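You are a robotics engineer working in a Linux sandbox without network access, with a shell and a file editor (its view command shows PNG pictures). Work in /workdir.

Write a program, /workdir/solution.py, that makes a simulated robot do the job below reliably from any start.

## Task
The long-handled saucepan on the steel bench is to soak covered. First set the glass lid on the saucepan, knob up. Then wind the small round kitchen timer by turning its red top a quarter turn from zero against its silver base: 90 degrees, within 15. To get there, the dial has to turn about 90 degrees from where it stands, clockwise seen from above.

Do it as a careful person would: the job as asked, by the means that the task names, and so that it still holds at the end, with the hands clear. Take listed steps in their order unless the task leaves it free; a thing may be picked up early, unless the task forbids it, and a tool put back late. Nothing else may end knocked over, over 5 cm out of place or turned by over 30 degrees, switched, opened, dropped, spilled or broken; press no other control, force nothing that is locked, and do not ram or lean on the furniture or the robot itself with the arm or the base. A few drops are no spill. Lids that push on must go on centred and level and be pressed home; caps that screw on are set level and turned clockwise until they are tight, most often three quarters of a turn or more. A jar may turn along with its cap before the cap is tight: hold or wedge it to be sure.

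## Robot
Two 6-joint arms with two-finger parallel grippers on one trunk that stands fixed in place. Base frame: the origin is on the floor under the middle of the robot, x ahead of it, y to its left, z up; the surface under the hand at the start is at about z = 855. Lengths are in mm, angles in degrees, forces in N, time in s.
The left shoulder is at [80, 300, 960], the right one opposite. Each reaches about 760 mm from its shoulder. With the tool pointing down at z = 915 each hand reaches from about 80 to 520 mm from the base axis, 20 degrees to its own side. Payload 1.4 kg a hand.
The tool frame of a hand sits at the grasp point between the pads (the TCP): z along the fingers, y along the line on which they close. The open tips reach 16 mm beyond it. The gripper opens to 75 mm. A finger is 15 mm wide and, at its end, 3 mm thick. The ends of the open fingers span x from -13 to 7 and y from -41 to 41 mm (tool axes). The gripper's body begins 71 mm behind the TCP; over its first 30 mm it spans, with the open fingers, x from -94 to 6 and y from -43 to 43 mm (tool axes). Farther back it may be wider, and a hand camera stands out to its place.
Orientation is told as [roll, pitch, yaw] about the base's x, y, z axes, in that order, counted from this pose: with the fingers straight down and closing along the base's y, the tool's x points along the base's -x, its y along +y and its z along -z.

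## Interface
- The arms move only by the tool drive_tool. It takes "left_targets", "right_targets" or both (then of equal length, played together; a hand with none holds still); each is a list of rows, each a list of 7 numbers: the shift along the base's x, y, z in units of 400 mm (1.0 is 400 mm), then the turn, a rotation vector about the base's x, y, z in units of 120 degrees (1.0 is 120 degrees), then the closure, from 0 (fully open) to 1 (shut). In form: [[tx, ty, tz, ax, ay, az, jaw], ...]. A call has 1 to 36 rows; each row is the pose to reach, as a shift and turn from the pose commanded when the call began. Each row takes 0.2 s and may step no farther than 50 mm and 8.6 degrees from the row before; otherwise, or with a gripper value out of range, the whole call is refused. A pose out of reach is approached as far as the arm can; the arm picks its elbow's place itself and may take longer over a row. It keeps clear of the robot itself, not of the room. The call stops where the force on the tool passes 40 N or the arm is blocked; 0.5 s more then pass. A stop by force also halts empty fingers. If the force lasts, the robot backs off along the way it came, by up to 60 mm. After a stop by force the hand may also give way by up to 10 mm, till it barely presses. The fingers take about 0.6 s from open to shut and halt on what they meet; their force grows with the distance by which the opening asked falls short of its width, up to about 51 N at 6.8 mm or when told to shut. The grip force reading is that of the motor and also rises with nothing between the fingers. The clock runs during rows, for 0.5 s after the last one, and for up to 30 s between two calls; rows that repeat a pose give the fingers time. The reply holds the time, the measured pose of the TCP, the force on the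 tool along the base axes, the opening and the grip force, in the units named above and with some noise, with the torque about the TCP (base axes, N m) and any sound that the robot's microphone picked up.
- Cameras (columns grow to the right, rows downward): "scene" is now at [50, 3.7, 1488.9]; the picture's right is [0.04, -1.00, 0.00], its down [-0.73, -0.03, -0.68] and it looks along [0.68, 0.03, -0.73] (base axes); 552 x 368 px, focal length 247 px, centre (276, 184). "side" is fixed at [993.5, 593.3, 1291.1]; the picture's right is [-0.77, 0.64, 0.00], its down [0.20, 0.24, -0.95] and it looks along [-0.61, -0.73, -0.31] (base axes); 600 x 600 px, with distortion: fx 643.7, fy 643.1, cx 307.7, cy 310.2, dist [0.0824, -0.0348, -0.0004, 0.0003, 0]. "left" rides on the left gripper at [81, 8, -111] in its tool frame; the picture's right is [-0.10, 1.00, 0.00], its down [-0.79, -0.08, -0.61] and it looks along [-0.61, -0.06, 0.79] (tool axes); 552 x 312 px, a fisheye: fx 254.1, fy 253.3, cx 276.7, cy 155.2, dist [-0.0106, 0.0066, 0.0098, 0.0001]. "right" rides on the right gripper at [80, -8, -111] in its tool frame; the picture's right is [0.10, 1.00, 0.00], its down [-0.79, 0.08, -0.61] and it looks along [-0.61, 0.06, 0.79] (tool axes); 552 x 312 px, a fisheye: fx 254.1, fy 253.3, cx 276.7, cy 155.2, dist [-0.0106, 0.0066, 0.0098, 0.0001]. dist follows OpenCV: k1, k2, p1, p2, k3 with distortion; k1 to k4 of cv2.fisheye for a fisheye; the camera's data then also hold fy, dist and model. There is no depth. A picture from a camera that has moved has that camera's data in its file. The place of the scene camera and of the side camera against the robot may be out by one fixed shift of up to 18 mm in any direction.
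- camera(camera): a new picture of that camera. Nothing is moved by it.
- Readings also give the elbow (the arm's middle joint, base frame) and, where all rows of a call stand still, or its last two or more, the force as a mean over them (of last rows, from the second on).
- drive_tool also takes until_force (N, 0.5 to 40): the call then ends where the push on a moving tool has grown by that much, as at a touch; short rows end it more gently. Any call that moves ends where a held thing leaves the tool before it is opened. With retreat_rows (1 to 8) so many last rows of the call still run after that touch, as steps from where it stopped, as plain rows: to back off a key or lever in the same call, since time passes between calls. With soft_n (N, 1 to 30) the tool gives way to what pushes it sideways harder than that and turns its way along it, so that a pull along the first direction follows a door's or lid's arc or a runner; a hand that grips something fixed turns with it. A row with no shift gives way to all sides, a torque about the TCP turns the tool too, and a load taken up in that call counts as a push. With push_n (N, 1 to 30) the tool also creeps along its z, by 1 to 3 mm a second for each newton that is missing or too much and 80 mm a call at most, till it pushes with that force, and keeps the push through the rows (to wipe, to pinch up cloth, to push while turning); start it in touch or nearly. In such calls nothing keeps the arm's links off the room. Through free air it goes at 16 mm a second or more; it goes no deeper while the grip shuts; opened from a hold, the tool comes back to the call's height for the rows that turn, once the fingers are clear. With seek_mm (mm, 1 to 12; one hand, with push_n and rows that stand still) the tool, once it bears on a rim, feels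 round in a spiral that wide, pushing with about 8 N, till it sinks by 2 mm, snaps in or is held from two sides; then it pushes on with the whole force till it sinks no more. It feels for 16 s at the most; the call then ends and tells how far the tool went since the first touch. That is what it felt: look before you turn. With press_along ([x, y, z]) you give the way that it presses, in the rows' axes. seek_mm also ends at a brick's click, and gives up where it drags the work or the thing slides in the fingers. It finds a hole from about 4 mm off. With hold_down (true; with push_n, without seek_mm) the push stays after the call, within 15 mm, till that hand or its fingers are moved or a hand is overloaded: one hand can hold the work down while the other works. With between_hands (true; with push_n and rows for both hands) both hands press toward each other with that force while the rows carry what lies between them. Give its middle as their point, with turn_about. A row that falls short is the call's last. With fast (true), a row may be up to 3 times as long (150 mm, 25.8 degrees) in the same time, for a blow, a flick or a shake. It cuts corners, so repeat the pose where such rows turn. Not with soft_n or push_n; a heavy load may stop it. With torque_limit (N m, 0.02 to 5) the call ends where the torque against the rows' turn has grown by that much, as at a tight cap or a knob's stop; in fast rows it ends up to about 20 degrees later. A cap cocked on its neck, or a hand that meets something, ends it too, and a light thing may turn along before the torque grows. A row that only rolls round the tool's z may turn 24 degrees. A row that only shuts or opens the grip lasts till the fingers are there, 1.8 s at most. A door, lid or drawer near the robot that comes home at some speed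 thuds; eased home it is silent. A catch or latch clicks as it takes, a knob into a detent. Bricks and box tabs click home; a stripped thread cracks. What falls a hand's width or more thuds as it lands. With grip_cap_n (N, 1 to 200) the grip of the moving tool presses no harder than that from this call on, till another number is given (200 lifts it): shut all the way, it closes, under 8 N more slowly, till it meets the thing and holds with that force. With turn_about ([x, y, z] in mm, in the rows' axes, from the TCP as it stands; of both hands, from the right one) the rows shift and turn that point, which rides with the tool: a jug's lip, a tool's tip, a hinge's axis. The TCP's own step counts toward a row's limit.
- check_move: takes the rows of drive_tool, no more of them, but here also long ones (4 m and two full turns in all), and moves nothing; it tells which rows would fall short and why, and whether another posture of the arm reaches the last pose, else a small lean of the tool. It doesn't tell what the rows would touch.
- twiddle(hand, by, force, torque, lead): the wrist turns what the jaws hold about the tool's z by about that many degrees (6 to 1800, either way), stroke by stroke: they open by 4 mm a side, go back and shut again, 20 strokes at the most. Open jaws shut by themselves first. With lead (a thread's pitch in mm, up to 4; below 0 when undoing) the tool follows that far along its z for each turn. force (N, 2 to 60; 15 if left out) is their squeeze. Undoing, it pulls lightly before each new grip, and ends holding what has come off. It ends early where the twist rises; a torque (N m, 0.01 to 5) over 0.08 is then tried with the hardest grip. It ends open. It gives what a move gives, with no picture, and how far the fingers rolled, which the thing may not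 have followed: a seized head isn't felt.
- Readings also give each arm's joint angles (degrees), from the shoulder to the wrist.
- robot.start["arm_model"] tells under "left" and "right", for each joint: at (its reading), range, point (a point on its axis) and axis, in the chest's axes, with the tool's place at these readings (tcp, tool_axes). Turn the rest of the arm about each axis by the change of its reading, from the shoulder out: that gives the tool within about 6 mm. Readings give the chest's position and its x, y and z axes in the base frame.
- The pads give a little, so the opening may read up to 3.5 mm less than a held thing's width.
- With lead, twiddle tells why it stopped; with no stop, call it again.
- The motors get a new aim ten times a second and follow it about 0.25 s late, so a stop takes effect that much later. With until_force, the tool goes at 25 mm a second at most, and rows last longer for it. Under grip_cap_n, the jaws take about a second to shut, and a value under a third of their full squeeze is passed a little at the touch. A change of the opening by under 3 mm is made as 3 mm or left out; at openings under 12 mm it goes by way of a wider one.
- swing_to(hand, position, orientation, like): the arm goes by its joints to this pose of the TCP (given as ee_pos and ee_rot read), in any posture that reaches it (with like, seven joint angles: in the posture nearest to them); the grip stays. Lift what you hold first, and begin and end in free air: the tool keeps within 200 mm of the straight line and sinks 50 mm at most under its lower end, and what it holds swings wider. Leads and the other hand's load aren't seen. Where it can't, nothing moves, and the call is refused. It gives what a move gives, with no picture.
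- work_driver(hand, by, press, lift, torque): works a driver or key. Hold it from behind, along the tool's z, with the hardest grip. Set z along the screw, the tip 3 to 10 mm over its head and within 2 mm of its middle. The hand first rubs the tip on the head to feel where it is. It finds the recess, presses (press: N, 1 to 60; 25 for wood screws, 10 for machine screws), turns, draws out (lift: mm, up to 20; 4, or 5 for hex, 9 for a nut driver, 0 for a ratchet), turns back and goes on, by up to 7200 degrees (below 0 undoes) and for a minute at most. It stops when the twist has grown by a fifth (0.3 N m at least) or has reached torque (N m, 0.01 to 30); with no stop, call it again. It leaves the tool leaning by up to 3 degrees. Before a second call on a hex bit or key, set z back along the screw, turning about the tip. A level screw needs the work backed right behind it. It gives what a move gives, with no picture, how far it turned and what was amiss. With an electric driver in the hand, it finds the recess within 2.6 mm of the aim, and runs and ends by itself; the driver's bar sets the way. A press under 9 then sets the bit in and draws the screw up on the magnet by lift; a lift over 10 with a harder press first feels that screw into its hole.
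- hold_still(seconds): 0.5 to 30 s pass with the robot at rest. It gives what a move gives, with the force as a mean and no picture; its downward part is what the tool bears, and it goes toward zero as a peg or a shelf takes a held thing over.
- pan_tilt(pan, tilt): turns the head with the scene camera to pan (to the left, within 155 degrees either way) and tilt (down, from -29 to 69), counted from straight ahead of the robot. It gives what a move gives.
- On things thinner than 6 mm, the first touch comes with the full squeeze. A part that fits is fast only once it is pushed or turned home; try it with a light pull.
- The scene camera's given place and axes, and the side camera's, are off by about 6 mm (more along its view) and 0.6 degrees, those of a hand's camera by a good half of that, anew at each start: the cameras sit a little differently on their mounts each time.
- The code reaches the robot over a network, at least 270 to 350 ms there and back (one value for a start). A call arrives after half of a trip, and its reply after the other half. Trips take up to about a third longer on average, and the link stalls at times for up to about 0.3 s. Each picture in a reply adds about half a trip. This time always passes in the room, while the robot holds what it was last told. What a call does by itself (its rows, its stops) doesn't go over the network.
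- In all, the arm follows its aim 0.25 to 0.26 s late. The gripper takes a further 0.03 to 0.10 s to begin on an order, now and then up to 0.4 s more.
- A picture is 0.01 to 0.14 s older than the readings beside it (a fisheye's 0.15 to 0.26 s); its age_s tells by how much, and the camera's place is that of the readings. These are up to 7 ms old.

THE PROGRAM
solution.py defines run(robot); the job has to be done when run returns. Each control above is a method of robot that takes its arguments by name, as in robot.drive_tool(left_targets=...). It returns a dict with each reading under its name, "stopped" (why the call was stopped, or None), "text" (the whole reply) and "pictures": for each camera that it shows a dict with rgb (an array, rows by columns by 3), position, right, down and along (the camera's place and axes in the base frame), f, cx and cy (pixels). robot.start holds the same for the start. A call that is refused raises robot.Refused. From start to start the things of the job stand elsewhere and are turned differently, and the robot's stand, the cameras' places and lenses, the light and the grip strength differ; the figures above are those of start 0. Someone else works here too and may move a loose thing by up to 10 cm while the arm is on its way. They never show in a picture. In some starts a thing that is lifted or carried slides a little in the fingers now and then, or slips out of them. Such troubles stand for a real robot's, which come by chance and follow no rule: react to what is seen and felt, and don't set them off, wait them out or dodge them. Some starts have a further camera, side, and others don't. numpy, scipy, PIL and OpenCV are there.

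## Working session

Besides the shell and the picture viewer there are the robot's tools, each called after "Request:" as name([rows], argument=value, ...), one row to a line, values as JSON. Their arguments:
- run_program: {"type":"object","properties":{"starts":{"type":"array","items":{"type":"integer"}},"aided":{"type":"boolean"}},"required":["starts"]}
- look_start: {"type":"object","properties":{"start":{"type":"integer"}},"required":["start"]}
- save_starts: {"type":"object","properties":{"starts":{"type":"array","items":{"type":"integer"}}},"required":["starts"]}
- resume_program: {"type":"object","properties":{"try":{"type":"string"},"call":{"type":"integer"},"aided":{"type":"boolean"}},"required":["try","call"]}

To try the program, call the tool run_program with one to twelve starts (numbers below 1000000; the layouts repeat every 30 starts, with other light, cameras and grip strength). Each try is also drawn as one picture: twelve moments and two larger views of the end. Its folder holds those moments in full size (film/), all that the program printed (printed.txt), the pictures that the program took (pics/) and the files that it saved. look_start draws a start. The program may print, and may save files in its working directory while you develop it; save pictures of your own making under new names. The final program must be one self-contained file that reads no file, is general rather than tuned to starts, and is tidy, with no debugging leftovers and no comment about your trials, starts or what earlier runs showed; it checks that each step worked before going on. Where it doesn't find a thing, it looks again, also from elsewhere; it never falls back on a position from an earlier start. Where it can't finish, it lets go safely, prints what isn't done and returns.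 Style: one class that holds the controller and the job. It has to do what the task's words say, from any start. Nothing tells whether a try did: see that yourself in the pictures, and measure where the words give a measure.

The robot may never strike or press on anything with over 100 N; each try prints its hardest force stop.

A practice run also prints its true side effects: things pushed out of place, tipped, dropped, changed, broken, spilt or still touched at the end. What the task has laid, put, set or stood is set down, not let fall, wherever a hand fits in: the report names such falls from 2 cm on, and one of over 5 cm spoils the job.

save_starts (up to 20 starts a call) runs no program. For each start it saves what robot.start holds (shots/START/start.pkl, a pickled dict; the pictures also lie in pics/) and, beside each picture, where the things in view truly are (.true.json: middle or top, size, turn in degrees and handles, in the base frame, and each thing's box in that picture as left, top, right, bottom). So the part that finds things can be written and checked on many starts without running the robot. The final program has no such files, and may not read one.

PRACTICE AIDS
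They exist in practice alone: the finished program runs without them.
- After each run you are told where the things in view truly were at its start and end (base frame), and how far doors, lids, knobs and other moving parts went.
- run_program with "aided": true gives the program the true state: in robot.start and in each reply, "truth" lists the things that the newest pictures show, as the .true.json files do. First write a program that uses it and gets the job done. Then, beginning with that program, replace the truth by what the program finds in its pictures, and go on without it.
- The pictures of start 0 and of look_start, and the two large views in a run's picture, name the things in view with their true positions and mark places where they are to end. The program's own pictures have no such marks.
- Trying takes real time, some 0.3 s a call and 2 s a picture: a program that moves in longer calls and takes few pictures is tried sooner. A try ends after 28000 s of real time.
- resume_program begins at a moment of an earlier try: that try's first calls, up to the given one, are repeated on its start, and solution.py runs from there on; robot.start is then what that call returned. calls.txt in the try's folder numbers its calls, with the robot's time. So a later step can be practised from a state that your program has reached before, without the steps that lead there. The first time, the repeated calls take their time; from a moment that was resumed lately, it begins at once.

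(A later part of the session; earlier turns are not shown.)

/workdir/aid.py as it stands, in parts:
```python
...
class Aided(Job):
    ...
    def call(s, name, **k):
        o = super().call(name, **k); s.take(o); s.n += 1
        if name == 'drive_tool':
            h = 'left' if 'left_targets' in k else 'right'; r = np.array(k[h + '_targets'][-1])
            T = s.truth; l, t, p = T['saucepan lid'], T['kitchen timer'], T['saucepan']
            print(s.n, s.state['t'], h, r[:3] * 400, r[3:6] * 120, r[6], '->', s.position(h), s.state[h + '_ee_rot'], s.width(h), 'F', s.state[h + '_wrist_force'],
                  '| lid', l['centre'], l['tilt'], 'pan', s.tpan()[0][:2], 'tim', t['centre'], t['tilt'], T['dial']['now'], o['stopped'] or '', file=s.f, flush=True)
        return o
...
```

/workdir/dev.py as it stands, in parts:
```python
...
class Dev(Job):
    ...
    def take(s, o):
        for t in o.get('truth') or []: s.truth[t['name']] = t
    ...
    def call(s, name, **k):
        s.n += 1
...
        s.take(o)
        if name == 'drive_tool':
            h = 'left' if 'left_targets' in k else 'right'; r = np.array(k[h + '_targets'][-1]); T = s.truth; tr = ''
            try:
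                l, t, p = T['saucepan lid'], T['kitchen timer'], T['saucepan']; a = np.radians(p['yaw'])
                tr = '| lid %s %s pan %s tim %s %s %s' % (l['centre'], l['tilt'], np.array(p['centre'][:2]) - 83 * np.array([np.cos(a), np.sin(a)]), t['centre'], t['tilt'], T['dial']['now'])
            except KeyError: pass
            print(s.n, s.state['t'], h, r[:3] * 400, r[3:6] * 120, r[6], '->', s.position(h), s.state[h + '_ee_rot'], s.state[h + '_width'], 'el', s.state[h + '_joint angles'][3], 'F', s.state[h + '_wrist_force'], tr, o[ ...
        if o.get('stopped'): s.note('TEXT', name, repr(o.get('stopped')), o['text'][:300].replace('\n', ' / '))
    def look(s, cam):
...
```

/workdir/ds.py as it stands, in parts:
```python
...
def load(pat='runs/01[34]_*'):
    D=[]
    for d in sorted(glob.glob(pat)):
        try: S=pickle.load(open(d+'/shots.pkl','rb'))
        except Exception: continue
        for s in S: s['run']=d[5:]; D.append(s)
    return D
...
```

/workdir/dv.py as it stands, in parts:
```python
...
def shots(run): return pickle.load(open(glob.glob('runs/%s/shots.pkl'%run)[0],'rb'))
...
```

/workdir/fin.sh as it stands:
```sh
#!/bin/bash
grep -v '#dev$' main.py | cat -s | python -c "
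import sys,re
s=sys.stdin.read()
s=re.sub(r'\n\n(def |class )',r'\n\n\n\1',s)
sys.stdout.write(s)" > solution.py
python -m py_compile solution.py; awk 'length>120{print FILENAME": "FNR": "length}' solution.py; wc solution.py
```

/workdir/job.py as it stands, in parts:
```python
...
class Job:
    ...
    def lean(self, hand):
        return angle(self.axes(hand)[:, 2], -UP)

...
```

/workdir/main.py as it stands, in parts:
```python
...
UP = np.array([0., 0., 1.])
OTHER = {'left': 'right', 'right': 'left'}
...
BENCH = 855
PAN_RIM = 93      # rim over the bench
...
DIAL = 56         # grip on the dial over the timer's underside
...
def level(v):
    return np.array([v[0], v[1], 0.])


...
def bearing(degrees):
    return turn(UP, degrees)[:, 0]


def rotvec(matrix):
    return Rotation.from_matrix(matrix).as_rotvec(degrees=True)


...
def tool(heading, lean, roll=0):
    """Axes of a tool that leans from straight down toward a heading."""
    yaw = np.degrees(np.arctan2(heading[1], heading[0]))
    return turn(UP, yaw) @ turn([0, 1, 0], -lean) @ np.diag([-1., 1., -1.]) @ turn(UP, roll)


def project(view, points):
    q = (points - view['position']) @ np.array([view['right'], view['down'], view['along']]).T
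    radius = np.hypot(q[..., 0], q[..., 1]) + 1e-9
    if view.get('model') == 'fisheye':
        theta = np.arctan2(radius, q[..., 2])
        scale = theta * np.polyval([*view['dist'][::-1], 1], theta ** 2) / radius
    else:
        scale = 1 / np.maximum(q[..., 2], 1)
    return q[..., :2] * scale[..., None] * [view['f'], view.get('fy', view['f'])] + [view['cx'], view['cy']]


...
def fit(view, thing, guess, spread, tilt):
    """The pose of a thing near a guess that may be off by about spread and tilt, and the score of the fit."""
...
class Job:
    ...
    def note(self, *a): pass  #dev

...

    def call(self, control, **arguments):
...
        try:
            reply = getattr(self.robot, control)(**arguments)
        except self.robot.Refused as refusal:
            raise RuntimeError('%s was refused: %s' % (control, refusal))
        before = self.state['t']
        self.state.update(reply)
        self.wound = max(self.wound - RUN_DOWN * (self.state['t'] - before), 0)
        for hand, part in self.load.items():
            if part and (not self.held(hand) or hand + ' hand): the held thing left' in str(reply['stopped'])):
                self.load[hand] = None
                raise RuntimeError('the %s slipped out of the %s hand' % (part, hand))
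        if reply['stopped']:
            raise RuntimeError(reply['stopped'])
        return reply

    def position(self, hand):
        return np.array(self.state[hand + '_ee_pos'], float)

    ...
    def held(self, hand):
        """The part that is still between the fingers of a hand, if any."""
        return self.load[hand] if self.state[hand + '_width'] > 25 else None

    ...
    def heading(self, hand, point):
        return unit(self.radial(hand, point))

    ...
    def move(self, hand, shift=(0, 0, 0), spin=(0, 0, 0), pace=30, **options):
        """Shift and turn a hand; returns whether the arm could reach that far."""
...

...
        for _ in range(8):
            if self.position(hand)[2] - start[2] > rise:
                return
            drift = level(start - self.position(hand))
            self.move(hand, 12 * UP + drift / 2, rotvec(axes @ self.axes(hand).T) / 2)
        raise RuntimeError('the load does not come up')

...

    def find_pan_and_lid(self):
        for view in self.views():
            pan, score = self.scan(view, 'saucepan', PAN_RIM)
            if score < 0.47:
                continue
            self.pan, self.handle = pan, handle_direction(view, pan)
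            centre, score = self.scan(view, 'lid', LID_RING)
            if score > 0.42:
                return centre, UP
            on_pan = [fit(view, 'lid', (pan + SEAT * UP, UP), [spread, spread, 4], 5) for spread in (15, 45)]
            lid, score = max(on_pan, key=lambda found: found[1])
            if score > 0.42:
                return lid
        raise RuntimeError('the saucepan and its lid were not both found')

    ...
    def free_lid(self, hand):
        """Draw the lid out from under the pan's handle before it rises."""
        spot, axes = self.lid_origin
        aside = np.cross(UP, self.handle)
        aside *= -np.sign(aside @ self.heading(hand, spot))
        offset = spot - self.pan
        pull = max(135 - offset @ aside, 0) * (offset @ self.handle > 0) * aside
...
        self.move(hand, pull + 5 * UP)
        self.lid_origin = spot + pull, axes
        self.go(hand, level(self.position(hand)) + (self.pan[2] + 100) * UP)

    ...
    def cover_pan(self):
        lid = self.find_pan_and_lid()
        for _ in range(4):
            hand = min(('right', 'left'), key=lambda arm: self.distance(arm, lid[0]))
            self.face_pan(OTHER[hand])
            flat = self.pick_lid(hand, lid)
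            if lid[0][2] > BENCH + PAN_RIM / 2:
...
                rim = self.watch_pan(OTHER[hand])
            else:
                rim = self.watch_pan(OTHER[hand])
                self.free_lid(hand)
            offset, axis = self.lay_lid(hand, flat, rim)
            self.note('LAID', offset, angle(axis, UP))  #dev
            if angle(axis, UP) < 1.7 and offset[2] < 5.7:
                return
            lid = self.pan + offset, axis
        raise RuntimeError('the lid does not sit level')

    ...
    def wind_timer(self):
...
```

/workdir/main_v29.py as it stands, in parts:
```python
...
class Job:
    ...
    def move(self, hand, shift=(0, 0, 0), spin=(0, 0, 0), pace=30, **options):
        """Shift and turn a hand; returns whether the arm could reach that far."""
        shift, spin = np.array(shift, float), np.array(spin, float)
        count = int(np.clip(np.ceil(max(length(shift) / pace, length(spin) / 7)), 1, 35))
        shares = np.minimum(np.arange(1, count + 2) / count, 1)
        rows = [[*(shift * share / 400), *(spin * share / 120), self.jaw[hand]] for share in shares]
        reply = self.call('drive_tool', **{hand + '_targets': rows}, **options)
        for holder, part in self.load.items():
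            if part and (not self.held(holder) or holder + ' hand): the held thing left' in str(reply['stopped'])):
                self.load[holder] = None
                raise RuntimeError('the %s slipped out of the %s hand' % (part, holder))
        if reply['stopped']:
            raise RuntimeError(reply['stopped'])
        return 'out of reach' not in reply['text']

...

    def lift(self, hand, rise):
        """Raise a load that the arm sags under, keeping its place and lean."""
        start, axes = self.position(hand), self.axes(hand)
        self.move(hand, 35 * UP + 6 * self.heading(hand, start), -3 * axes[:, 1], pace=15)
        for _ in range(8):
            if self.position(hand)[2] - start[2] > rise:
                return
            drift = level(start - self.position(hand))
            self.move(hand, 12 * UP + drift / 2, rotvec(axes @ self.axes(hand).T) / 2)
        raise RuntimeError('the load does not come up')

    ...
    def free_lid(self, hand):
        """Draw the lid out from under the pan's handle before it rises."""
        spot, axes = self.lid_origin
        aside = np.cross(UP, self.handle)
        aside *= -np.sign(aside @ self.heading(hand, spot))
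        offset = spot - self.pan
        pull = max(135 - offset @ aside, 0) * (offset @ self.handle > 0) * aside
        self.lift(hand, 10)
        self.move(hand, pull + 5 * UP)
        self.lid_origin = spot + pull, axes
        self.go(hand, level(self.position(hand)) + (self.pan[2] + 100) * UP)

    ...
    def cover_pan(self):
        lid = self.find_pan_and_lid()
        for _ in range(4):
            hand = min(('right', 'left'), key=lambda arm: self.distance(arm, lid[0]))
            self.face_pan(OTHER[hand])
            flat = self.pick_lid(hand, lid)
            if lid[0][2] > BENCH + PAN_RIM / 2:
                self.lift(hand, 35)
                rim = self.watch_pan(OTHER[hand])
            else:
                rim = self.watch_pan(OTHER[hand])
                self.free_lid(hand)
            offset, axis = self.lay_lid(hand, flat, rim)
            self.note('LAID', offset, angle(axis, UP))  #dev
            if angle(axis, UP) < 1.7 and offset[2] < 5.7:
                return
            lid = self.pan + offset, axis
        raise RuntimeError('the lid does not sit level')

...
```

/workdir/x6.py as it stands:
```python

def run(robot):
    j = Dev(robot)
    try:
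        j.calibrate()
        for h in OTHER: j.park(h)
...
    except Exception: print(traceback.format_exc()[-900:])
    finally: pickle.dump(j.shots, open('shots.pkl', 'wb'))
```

Request:
resume_program(try="029_start101", call=82)

```text
start 101: the program ran to its end; ended at 122 s after 0 calls; force stops 0; side effects: saucepan lid is still touched; picture: runs/033_start101/film.png
truly, at the start (base frame, mm): saucepan lid middle [620.0, -120.0, 884.0], turned -90.0 degrees; saucepan middle [680.0, 17.0, 904.0], turned -90.0 degrees; dial middle [542.0, 325.0, 903.0], turned to 0.0 degrees (shut 0.0, open 355.0); kitchen timer middle [542.0, 325.0, 872.0], turned -32.0 degrees; cutlery drawer middle [614.0, -375.0, 680.0], slid to 0.0 (shut 0.0, open 400.0); utensil drawer middle [619.0, 95.0, 704.0], slid to 0.0 (shut 0.0, open 400.0); carrot end middle [835.0, 325.0, 863.0], turned -10.0 degrees; steam pan middle [810.0, -460.0, 905.0], turned -90.0 degrees
truly, at the end (base frame, mm): saucepan lid middle [650.0, 94.0, 989.0], turned -83.0 degrees; saucepan middle [680.0, 17.0, 904.0], turned -90.0 degrees; dial middle [542.0, 325.0, 903.0], turned to 0.0 degrees (shut 0.0, open 355.0); kitchen timer middle [542.0, 325.0, 872.0], turned -32.0 degrees; steel scourer middle [890.0, 0.0, 872.0], turned -90.0 degrees; utensil drawer middle [619.0, 95.0, 704.0], slid to 0.0 (shut 0.0, open 400.0); scouring pad middle [850.0, -140.0, 860.0], turned -90.0 degrees; sanitiser pump middle [1031.0, 40.0, 1074.0], slid to -0.0 (shut 0.0, open 20.0); dish soap pump middle [1031.0, 200.0, 1074.0], slid to -0.0 (shut 0.0, open 20.0); sanitiser bottle middle [1050.0, 40.0, 947.0], turned -90.0 degrees; dish soap bottle middle [1050.0, 200.0, 947.0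], turned -90.0 degrees
truly, parts that move: dial turns from 0 (shut) to 355 (open) degrees: 0 at the start, 0 to 0 on the way, 0 at the end; cutlery drawer slides from 0 (shut) to 400 (open) mm: 0 at the start, 0 to 0 on the way, 0 at the end; utensil drawer slides from 0 (shut) to 400 (open) mm: 0 at the start, 0 to 0 on the way, 0 at the end; towel drawer slides from 0 (shut) to 400 (open) mm: 0 at the start, 0 to 0 on the way, 0 at the end; sanitiser pump slides from 0 (shut) to 20 (open) mm: -0 at the start, -0 to -0 on the way, -0 at the end; dish soap pump slides from 0 (shut) to 20 (open) mm: -0 at the start, -0 to -0 on the way, -0 at the end
None {'left_ee_pos': [661.0, 91.6, 1069.8], 'left_ee_rot': [0.3, -57.9, -19.5], 'left_wrist_force': [-7.3, 2.8, -4.5], 'left_wrist_torque': [-0.04, -0.21, 0.01], 'left_width': 39.6, 'left_finger_force': 56.1, 'left_joint angles': [19.1, 54.2, 0.0, 21.1, 46.8, 89.9, -0.2], 'left_elbow': [280.9, 223.0, 1113.9]}
['t: 122.0', "left joints allow a turn about the tool's z of: [50.0, -120.0]", 'head pan, tilt: [0.0, 44.9]']
```

```bash
cd /workdir; cp final_v1.py solution.py
```

```text
(no output)
```

```bash
cd /workdir; cp main.py main_v29.py; python - <<'E'
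s=open('main.py').read()
def rep(a,b):
    global s
    assert s.count(a)==1,(s.count(a),a)
    s=s.replace(a,b)
rep('''    def call(self, control, **arguments):
        try:''','''    def call(self, control, **arguments):
        """Use a control of the robot; a refusal, a stop or a lost load is a setback."""
        try:''')
chk='''        for holder, part in self.load.items():
            if part and (not self.held(holder) or holder + ' hand): the held thing left' in str(reply['stopped'])):
                self.load[holder] = None
                raise RuntimeError('the %s slipped out of the %s hand' % (part, holder))
        if reply['stopped']:
            raise RuntimeError(reply['stopped'])
'''
rep(chk,'')
rep('''(self.state['t'] - before), 0)
        return reply
''','''(self.state['t'] - before), 0)
'''+chk.replace('holder','hand')+'''        return reply
''')
rep('''    def lift(self, hand, rise):
        """Raise a load that the arm sags under, keeping its place and lean."""
        start, axes = self.position(hand), self.axes(hand)
        self.move(hand, 35 * UP + 6 * self.heading(hand, start), -3 * axes[:, 1], pace=15)
''','''    def lift(self, hand, rise, axes):
        """Raise a load that the arm sags under straight up, and bring the tool round to these axes."""
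        start, spin = self.position(hand), rotvec(axes @ self.axes(hand).T)
        self.move(hand, 35 * UP + 6 * self.heading(hand, start), spin / 2 - 3 * axes[:, 1], pace=15)
''')
rep("self.lift(hand, 10)","self.lift(hand, 10, axes)")
rep("self.lift(hand, 35)","self.lift(hand, 35, flat)")
open('main.py','w').write(s)

d=open('dev.py').read()
d=d.replace("""        o = super().call(name, **k); s.take(o)
""","""        try: return super().call(name, **k)
        finally: s.log(name, k, s.state)
    def log(s, name, k, o):
        s.take(o)
""").replace("""        for key in o:
            if 'sound' in key or 'heard' in key: s.note('SOUND', key, o[key])
        return o
""","").replace("s.state[h + '_width'], 'F'","s.state[h + '_width'], 'el', s.state[h + '_joint angles'][3], 'F'").replace("if o.get('stopped') or 'stop' in o.get('text', '').lower():","if o.get('stopped'):")
open('dev.py','w').write(d)
E
python - <<'E'
from dv import *
for run in sorted(glob.glob('runs/0[23][5607]_*/shots.pkl')):
    if run[5:8] not in ('025','030'): continue
    S=pickle.load(open(run,'rb'))
    e=[(v['state'][h+'_joint angles'][3],h,v['k'],v['state'][h+'_width']<60,np.linalg.norm(v['state'][h+'_wrist_force'])) for v in S for h in OTHER]
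    print(run[5:-10],['%.0f %s k%d %d F%.0f'%x for x in sorted(e)[:2]])
E
cat main.py dev.py x6.py > solution.py; sed -i 's/for h in OTHER: j.park(h)/j.clear_hands()/' solution.py; tail -9 solution.py
```

```text
025_start30 ['20 right k8 1 F3', '47 right k7 1 F10']
025_start32 ['18 right k10 1 F4', '27 right k11 1 F10']
025_start34 ['43 right k20 1 F6', '43 right k21 1 F6']
025_start35 ['18 right k10 1 F3', '33 right k8 1 F3']
025_start37 ['35 right k8 1 F3', '47 right k7 1 F9']
025_start39 ['35 right k8 1 F11', '44 right k7 1 F12']
025_start40 ['23 right k23 1 F7', '42 right k22 1 F11']
025_start43 ['26 right k8 1 F11', '33 right k10 1 F3']
025_start46 ['43 right k13 1 F11', '56 right k12 1 F9']
025_start48 ['36 right k11 1 F7', '41 right k10 1 F8']
030_start101 ['15 left k17 1 F6', '15 left k18 1 F4']

def run(robot):
    j = Dev(robot)
    try:
        j.calibrate()
        j.clear_hands()
        print(j.achieve(j.cover_pan, 4))
    except Exception: print(traceback.format_exc()[-900:])
    finally: pickle.dump(j.shots, open('shots.pkl', 'wb'))
```

```bash
cd /workdir; ./fin.sh; sed -n '1,56p' solution.py; echo ...; sed -n '/    # The lid/,$p' solution.py
```

```text
  750  4458 34668 solution.py
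"""Cover the saucepan with its glass lid, then wind the kitchen timer a quarter turn.

Lengths are in mm and angles in degrees. The things are all round, so a pose is a pair (centre, axis),
and each is found by fitting its outline to the edges of a picture.
"""
import cv2
import numpy as np
from scipy.spatial.transform import Rotation

UP = np.array([0., 0., 1.])
OTHER = {'left': 'right', 'right': 'left'}
SIDE = {'left': 1, 'right': -1}

BENCH = 855
PAN_RIM = 93      # rim over the bench
LID_RING = 11     # ring of the lid over the bench that it lies on
SEAT = 5          # ring of the seated lid over the rim
KNOB = 41         # grip on the knob over the ring
DIAL = 56         # grip on the dial over the timer's underside
TIP_DEPTH = 16.5  # fingertips under that grip; the base begins at 22
WINDING = 94      # a quarter turn and what the timer runs down while it is put back
RUN_DOWN = 0.1    # degrees a second: one turn an hour

# An outline is a list of (part, polarity, weight). A part is an arc (radius, height, first and last azimuth
# from the camera's side) or a profile [(radius, height), ...]. Polarity tells which side is the brighter one.
KNOB_PROFILE = [(11, 19.3), (9.5, 29), (19.7, 36.5), (19.7, 43), (14, 45.5), (0, 46.5)]
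RING = [((81, 1.3, 0, 70), 0.3, 1), ((80.7, 1.7, 90, 160), 0, 0.5), ((78.7, -2.3, 70, 160), 0.7, 0.8),
        ((89.3, -1.8, 45, 110), 0.1, 1), ((87.7, -5.3, 0, 55), -0.4, 0.7), ((78, -11.5, 110, 165), -0.6, 0.6),
        ((11, 19.3, 0, 80), 0.6, 2)]
PAN = [((87.7, 0, 0, 35), 0.3, 1), ((87.7, -0.5, 35, 135), 0.5, 1), ((88.4, 0, 135, 180), -0.5, 1),
       ((82.5, -6.4, 80, 180), 0.6, 1), ((81.3, -63, 120, 180), -0.7, 1), ([(84.7, -72), (84.7, -15)], -0.4, 0.7)]
OUTLINES = {
    'saucepan': PAN,
    'half hidden saucepan': PAN,
    'lid': RING + [(KNOB_PROFILE, 0.6, 2.5)],
    'held lid': RING + [(KNOB_PROFILE[:2], 0.6, 2.5)],
    'knob': RING[-1:] + [(KNOB_PROFILE, 0.6, 2.5)],
    'timer': [([(31, -8), (29.5, -1.5), (27.5, 2.7), (22.3, 5.5), (0, 7)], 0.8, 1), ((30, -8, 0, 75), 0.8, 1.3),
              ((30.7, -21, 0, 70), -0.6, 1), ((29.3, -53.5, 0, 60), 0, 0.4), ([(30.5, -52), (31, -22)], 0, 0.4)],
    'timer base': [((28, 0, 90, 180), 0.2, 1), ((28, 0, 0, 70), 0, 0.5), ([(31, -48), (31, -4)], 0.1, 1),
                   ((31, -33, 0, 55), -1, 1.2), ((31, -35.3, 0, 55), 1, 0.7), ((30.7, -49.3, 0, 55), -0.8, 0.5)],
}
LEAST_SCORE = {'saucepan': 0.42, 'half hidden saucepan': 0.32, 'lid': 0.36, 'held lid': 0.3, 'knob': 0.4,
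               'timer': 0.42, 'timer base': 0.35}

# The tip of the fingers, and the edge of an open finger as the hand's camera sees it, in tool axes.
FINGERTIP = np.array([6.5, 0., 16.])
FINGER = np.array([(-37, 37.5, -30), (-9.5, 37.5, 12), (6.5, 37.5, 16),
                   (6.5, 40.4, 16), (6.5, 45, -10), (6.5, 51, -25)])


def unit(v):
    return v / (np.linalg.norm(v, axis=-1, keepdims=True) + 1e-12)


def length(v):
...
    # The lid

    def face_pan(self, eye):
        out = self.heading(eye, self.pan)
        spot = self.pan - 160 * out + 130 * UP
        if length(spot - self.position(eye)) > 40:
            self.go(eye, spot, tool(out, self.lean_for(eye, spot, 40, 60)), within=10)

    def watch_pan(self, eye):
        """The rim as the free hand's camera sees it; it is known to be level, which rights that view."""
        for _ in range(3):
            self.face_pan(eye)
            view = self.look(eye)
            rim = self.locate(view, 'saucepan', (self.pan, UP), [35, 35, 15], 4)
            expected, self.pan = self.pan, view['position'] + between(rim[1], UP) @ (rim[0] - view['position'])
            self.pan[2] = BENCH + PAN_RIM
            if length(self.pan - expected) < 40:
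                return rim
        raise RuntimeError('the saucepan does not stay in one place')

    def over_rim(self, view, rim, thing, guess, spread):
        """The pose of the lid against the rim's centre, in level axes."""
        upright = between(rim[1], UP)
        centre, axis = self.locate(view, thing, (rim[0] + guess[0] @ upright, guess[1] @ upright), spread, 4)
        return upright @ (centre - rim[0]), upright @ axis

    def pick_lid(self, hand, lid):
        """Take the lid by its knob; returns the tool's axes in which it would hang level."""
        normal = lid[1]
        knob = lid[0] + KNOB * normal
        out = self.heading(hand, knob)
        lean = 61
        if lid[0][2] > BENCH + PAN_RIM / 2:
            lean = self.lean_for(hand, self.pan + (SEAT + KNOB + 40) * UP, 54, 76) + 4
            lean = max(lean - np.degrees(np.arcsin(normal @ out)), self.lean_for(hand, knob, 45, 76))
        spot = knob - 95 * out + 55 * UP
        self.go(hand, spot, tool(out, self.lean_for(hand, spot, 42, 70)))
        stages = ('lid', 25, 4, 50, 45, 18, 6), ('knob', 8, 3, 20, 0, 0, 4), ('knob', 4, 2, 12, 0, 0, 3)
        for part, spread, tilt, most, back, above, within in stages:
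            lid = self.locate(self.look(hand), part, lid, spread, tilt)
            expected, knob = knob, lid[0] + KNOB * lid[1]
            if length(knob - expected) > most:
                raise RuntimeError('the lid has moved')
            out = self.heading(hand, knob)
            self.go(hand, knob - back * out + above * UP, tool(out, lean), within, pace=20)
        self.grip(hand, 'knob', 40, 200)
        self.lid_origin = self.position(hand), self.axes(hand)
        return between(normal, UP) @ self.axes(hand)

    def free_lid(self, hand):
        """Draw the lid out from under the pan's handle before it rises."""
        spot, axes = self.lid_origin
        aside = np.cross(UP, self.handle)
        aside *= -np.sign(aside @ self.heading(hand, spot))
        offset = spot - self.pan
        pull = max(135 - offset @ aside, 0) * (offset @ self.handle > 0) * aside
        self.lift(hand, 10, axes)
        self.move(hand, pull + 5 * UP)
        self.lid_origin = spot + pull, axes
        self.go(hand, level(self.position(hand)) + (self.pan[2] + 100) * UP)

    def hover_lid(self, hand, flat, rim):
        """Steer the lid over the rim by the other hand's camera, with its far edge low if the arm reaches."""
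        out = self.heading(hand, self.pan)
        flat = between(unit(level(flat[:, 2])), out) @ flat
        flat_lean = angle(flat[:, 2], -UP)
        over = self.pan + (SEAT + KNOB + 30) * UP
        lean = self.lean_for(hand, over, flat_lean - 4, flat_lean + 8, spare=0)
        pitch = lean - flat_lean
        short = max(5, self.distance(hand, self.pan) - self.reach(lean, over[2]))
        pitched = turn(np.cross(UP, out), -pitch)
        self.go(hand, over + 15 * UP - (short + 10) * out, pitched @ flat)
        hang, spread, reached = -KNOB * pitched[:, 2] - self.pan, 16, True
        for look in range(5):
            view, here = self.look(OTHER[hand]), self.position(hand)
            rim = self.locate(view, 'half hidden saucepan', rim, [12, 12, 3], 1)
            offset, normal = self.over_rim(view, rim, 'held lid', (here + hang, pitched[:, 2]), spread)
            hang, spread = offset - here, 10
            if not reached:
                short = max(short, 2 - offset @ out)
            miss, fix = level(-short * out - offset), between(normal, pitched[:, 2])
            spot = here + miss + KNOB * (fix @ normal - normal) + (SEAT - offset[2]) * UP
            axes = fix @ self.axes(hand)
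            if look and length(miss) < 3 and length(rotvec(fix)) < 2.5:
                break
            reached = self.go(hand, spot + (36 - 3 * look) * UP, axes)
        return spot, axes, pitch, rim

    def lay_lid(self, hand, flat, rim):
        """Lower the lid till the rim bears it, tucking a low far edge in; returns where it then lies."""
        eye, out = OTHER[hand], self.heading(hand, self.pan)
        spot, axes, pitch, rim = self.hover_lid(hand, flat, rim)
        lag = 0
        for _ in range(26):
            before = self.position(hand)
            if before[2] > spot[2] + 14 + 1.5 * max(pitch, 0):
                self.move(hand, 0.7 * level(spot - before) - 6 * UP, rotvec(axes @ self.axes(hand).T) / 2, pace=4)
                continue
            self.move(hand, 2.5 * out * (lag > 3 and pitch < 0) - 6 * UP, pace=4)
            lag += 6 + min(self.position(hand)[2] - before[2], 3)
            if lag > (38 if pitch < 3 else 22):
                break
        else:
            raise RuntimeError('the lid does not come to rest on the rim')
        self.release(hand)
        self.move(hand, 45 * UP - 90 * out)
        return self.over_rim(self.look(eye), rim, 'lid', (6 * UP, UP), [12, 12, 4])

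    def cover_pan(self):
        lid = self.find_pan_and_lid()
        for _ in range(4):
            hand = min(('right', 'left'), key=lambda arm: self.distance(arm, lid[0]))
            self.face_pan(OTHER[hand])
            flat = self.pick_lid(hand, lid)
            if lid[0][2] > BENCH + PAN_RIM / 2:
                self.lift(hand, 35, flat)
                rim = self.watch_pan(OTHER[hand])
            else:
                rim = self.watch_pan(OTHER[hand])
                self.free_lid(hand)
            offset, axis = self.lay_lid(hand, flat, rim)
            if angle(axis, UP) < 1.7 and offset[2] < 5.7:
                return
            lid = self.pan + offset, axis
        raise RuntimeError('the lid does not sit level')

    def return_lid(self, hand):
        spot, axes = self.lid_origin
        self.go(hand, level(spot) + max(self.position(hand)[2], spot[2] + 18) * UP, axes)
        self.set_down(hand, spot, axes, give=20)

    def confirm_lid(self):
        if self.find_pan_and_lid()[0][2] < BENCH + PAN_RIM / 2:
            self.cover_pan()

    # The timer

    def take_dial(self, timer, axes):
        """Close in on the dial, and grip it with the fingertips just short of the base."""
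        for spread, tilt, most, above, within in ((25, 4, 50, 32, 4), (8, 3, 20, 9, 3), (5, 2, 12, 0, 2)):
            expected, timer = timer[0], self.locate(self.look('left'), 'timer', timer, spread, tilt)
            centre, top = timer
            if length(centre - expected) > most:
                raise RuntimeError('the timer has moved')
            out = np.cross(axes[:, 1], top)
            tips = centre + (above - self.tip_aim) * top - (1 + above / 3) * out
            self.go('left', tips - axes @ FINGERTIP, axes, within, pace=15)
        self.grip('left', 'dial', 61, 40)
        self.remember_grip(timer)
        return timer

    def remember_grip(self, timer):
        self.timer_grip = (timer[0] - self.position('left')) @ self.axes('left'), timer[1] @ self.axes('left')

    def held_timer(self):
        centre, top = self.timer_grip
        return self.position('left') + self.axes('left') @ centre, self.axes('left') @ top

    def see_held_timer(self):
        """Look how the timer sits in the left hand, in which it may have slid."""
        view = self.look('left')
        timer = self.locate(view, 'timer', self.held_timer(), 6, 5)
        self.remember_grip(timer)
        self.marks = dial_marks(view, timer)
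        return timer

    def is_wound(self):
        return abs(self.wound - 90) < 9

    def dial_axes(self, place):
        """The left hand's heading swings evenly about its arm's line, so the base ends facing as it did."""
        return tool(turn(UP, 45 - self.wound) @ self.heading('left', place), self.timer_lean)

    def pick_timer(self, dial):
        home = self.timer_home[0] if self.timer_home else dial
        self.timer_lean = max(self.lean_for('left', place + 50 * UP, 25, 50, spare=45) for place in (dial, home))
        axes = self.dial_axes(dial)
        self.go('left', dial + 85 * UP - 40 * unit(level(axes[:, 2])) - 30 * self.heading('left', dial), axes)
        timer = self.take_dial((dial, UP), axes)
        self.timer_home = self.timer_home or timer
        self.move('left', 40 * UP, pace=15)

    def carry_timer(self, goal):
        """Take the timer round the pan, upright and low over the bench."""
        a, b = level(self.position('left') - self.pan), level(goal - self.pan)
        middle = self.pan + unit(unit(a) + unit(b)) * (length(a) + length(b)) / 2
        for place in (middle, goal):
            self.go('left', level(place) + (BENCH + DIAL + 40) * UP, self.dial_axes(place), pace=20)

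    def raise_timer(self):
        """Hold the timer in front of the pan, just high enough for the right hand to fit in beside it."""
        spot = np.array([min(self.pan[0] - 205, 445), 175, BENCH + DIAL + 112])
        self.carry_timer(spot)
        self.go('left', spot, tool(bearing(15), self.timer_lean), within=8, pace=15)
        centre, top = self.see_held_timer()
        depth = (centre - self.position('left') - self.axes('left') @ FINGERTIP) @ top
        if not 9 < depth < 21:
            self.tip_aim = np.clip(self.tip_aim + (TIP_DEPTH - depth) / 2, 11, 20)
            raise RuntimeError('the left hand has no clean grip on the dial')
        return centre, top

    def take_base(self, timer):
        """Grip the base from the right, with level fingers."""
        base, out, before = (timer[0] - DIAL * timer[1], -timer[1]), bearing(90), self.position('left')
        self.go('right', base[0] - 120 * out + 25 * UP, tool(out, 88))
        for spread, tilt, gap, within in ((18, 7, 60, 4), (6, 2, 28, 2.5), (4, 1, 1, 2.5)):
            base = self.locate(self.look('right'), 'timer base', base, spread, tilt)
            tipped = between(UP, -base[1])
            self.go('right', base[0] + tipped @ (8 * UP - gap * out), tipped @ tool(out, 92), within, pace=15)
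        if length(self.position('left') - before) > 8:
            raise RuntimeError('the right hand pushes the timer away')
        self.grip('right', 'base', 61, 40)

    def twist(self):
        """Turn the dial clockwise, counting the turn of the left hand against the right one, less any slippage."""
        first = {hand: self.axes(hand) for hand in OTHER}
        already, marks = self.wound, self.marks
        for _ in range(3):
            try:
                self.move('left', spin=(self.wound - WINDING) * UP)
            finally:
                yaw = {hand: rotvec(self.axes(hand) @ first[hand].T)[2] for hand in OTHER}
                self.wound = already + yaw['right'] - yaw['left']
            if abs(self.wound - WINDING) < 2.5:
                break
        self.see_held_timer()
        self.wound -= slippage(marks, self.marks)

    def leave_base(self):
        """Hand the timer back to the left hand, which grips the dial anew if it has lost it."""
        if not self.held('left'):
            dial, axes = self.position('right') + (DIAL - 8) * UP, tool(bearing(15 - self.wound), self.timer_lean)
            self.release('left')
            self.go('left', dial - 40 * axes[:, 2], axes)
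            self.take_dial((dial, UP), axes)
        self.release('right')
        self.move('right', -90 * self.axes('right')[:, 2])
        self.park('right')

    def return_timer(self):
        """Stand the timer where it was first taken from, however it now sits in the fingers."""
        home, upright = self.timer_home
        self.carry_timer(home)
        self.works(self.see_held_timer)
        centre, top = self.held_timer()
        spot = home + self.position('left') - centre
        self.set_down('left', spot, between(top, upright) @ self.axes('left'), give=3.5)

    def wind_timer(self):
        self.pick_timer(self.find_timer())
        if not self.is_wound():
            self.take_base(self.raise_timer())
            self.twist()
            self.leave_base()
        self.return_timer()
        self.locate(self.look('left'), 'timer', self.timer_home, 12, 3)
        if not self.is_wound():
            raise RuntimeError('the dial has turned by %.0f degrees' % self.wound)

    # The job

    def clear(self, hand):
        """Put down whatever a hand holds and bring it out of the way."""
        if self.held(hand) == 'knob':
            self.return_lid(hand)
        elif self.held(hand) == 'base':
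            self.leave_base()
        elif self.held(hand) == 'dial':
            self.return_timer()
        elif self.jaw[hand]:
            self.release(hand)
        if self.axes(hand)[2, 2] > -0.2 and self.held(OTHER[hand]):
            self.move(hand, -60 * self.axes(hand)[:, 2])
        self.park(hand)

    def clear_hands(self):
        for hand in ('right', 'left'):
            if not any(self.works(self.clear, hand) for _ in range(3)):
                print('The %s hand could not be cleared.' % hand)

    def works(self, step, *arguments):
        try:
            step(*arguments)
        except RuntimeError as trouble:
            print('Setback:', trouble)
            return False
        return True

    def achieve(self, step, tries):
        """Begin a step anew till it works, clearing the hands after each try."""
        for _ in range(tries):
            worked = self.works(step)
            self.clear_hands()
            if worked:
                return True
        return False

    def run(self):
        self.achieve(self.calibrate, 2)
        if not self.achieve(self.cover_pan, 12):
            print('Not done: the lid is not seated on the saucepan, and the timer is not wound.')
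        elif not self.achieve(self.wind_timer, 12):
            print('Not done: the lid is on, but the timer is not wound and back in its place.')
        elif not self.achieve(self.confirm_lid, 2):
            print('Not done: the timer is wound, but the lid can no longer be seen on the saucepan.')
        else:
            print('Done: the lid is on and the timer is wound by about %.0f degrees.' % self.wound)


def run(robot):
    Job(robot).run()
```

```bash
cd /workdir; python - <<'E'
s=open('main.py').read()
def rep(a,b,n=1):
    global s
    assert s.count(a)==n,(s.count(a),a)
    s=s.replace(a,b)
rep("lid[0][2] > BENCH + PAN_RIM / 2","on_pan(lid)",2)
rep("if self.find_pan_and_lid()[0][2] < BENCH + PAN_RIM / 2:","if not on_pan(self.find_pan_and_lid()):")
rep("""            on_pan = [fit(""","""            fits = [fit(""")
rep("max(on_pan, key","max(fits, key")
rep('''def project(view, points):''','''def on_pan(lid):
    return lid[0][2] > BENCH + PAN_RIM / 2


def project(view, points):''')
rep("WINDING = 94 ","START_YAW = 15    # heading of the left hand as the twist begins\nWINDING = 94 ")
rep("tool(bearing(15), self.timer_lean)","tool(bearing(START_YAW), self.timer_lean)")
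rep("""            dial, axes = self.position('right') + (DIAL - 8) * UP, tool(bearing(15 - self.wound), self.timer_lean)
""","""            dial = self.position('right') + (DIAL - 8) * UP
            axes = tool(bearing(START_YAW - self.wound), self.timer_lean)
""")
rep('''    def cover_pan(self):
''','''    def cover_pan(self):
        """The nearer hand lays the lid while the other one watches, until the lid is seen to sit level."""
''')
rep('''    def wind_timer(self):
''','''    def wind_timer(self):
        """The left hand brings the timer up by its dial, turns that against the right hand and puts it back."""
''')
rep('''    def find_pan_and_lid(self):
''','''    def find_pan_and_lid(self):
        """Find the pan and its handle; returns the pose of the lid, on the bench or on the pan."""
''')
rep('''        """Take the lid by its knob; returns the tool's axes in which it would hang level."""''',
    '''        """Close in on the knob look by look and grip it; returns the tool's axes in which the lid hangs level."""''')
rep("""        if self.axes(hand)[2, 2] > -0.2 and self.held(OTHER[hand]):
""","""        beside_timer = self.held(OTHER[hand]) == 'dial' and self.axes(hand)[2, 2] > -0.2
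        if beside_timer:
""")
open('main.py','w').write(s)
E
./fin.sh; cp solution.py final_v2.py; python - <<'E'
import ast,builtins
src=open('/workdir/solution.py').read();t=ast.parse(src)
defs=[n.name for n in ast.walk(t) if isinstance(n,ast.FunctionDef)]+[x.id for n in t.body if isinstance(n,ast.Assign) for x in n.targets]
import re
print('unused',[d for d in defs if len(re.findall(r'\b'+d+r'\b',src))<2])
E
```

```text
  760  4533 35149 solution.py
unused ['__init__']
```

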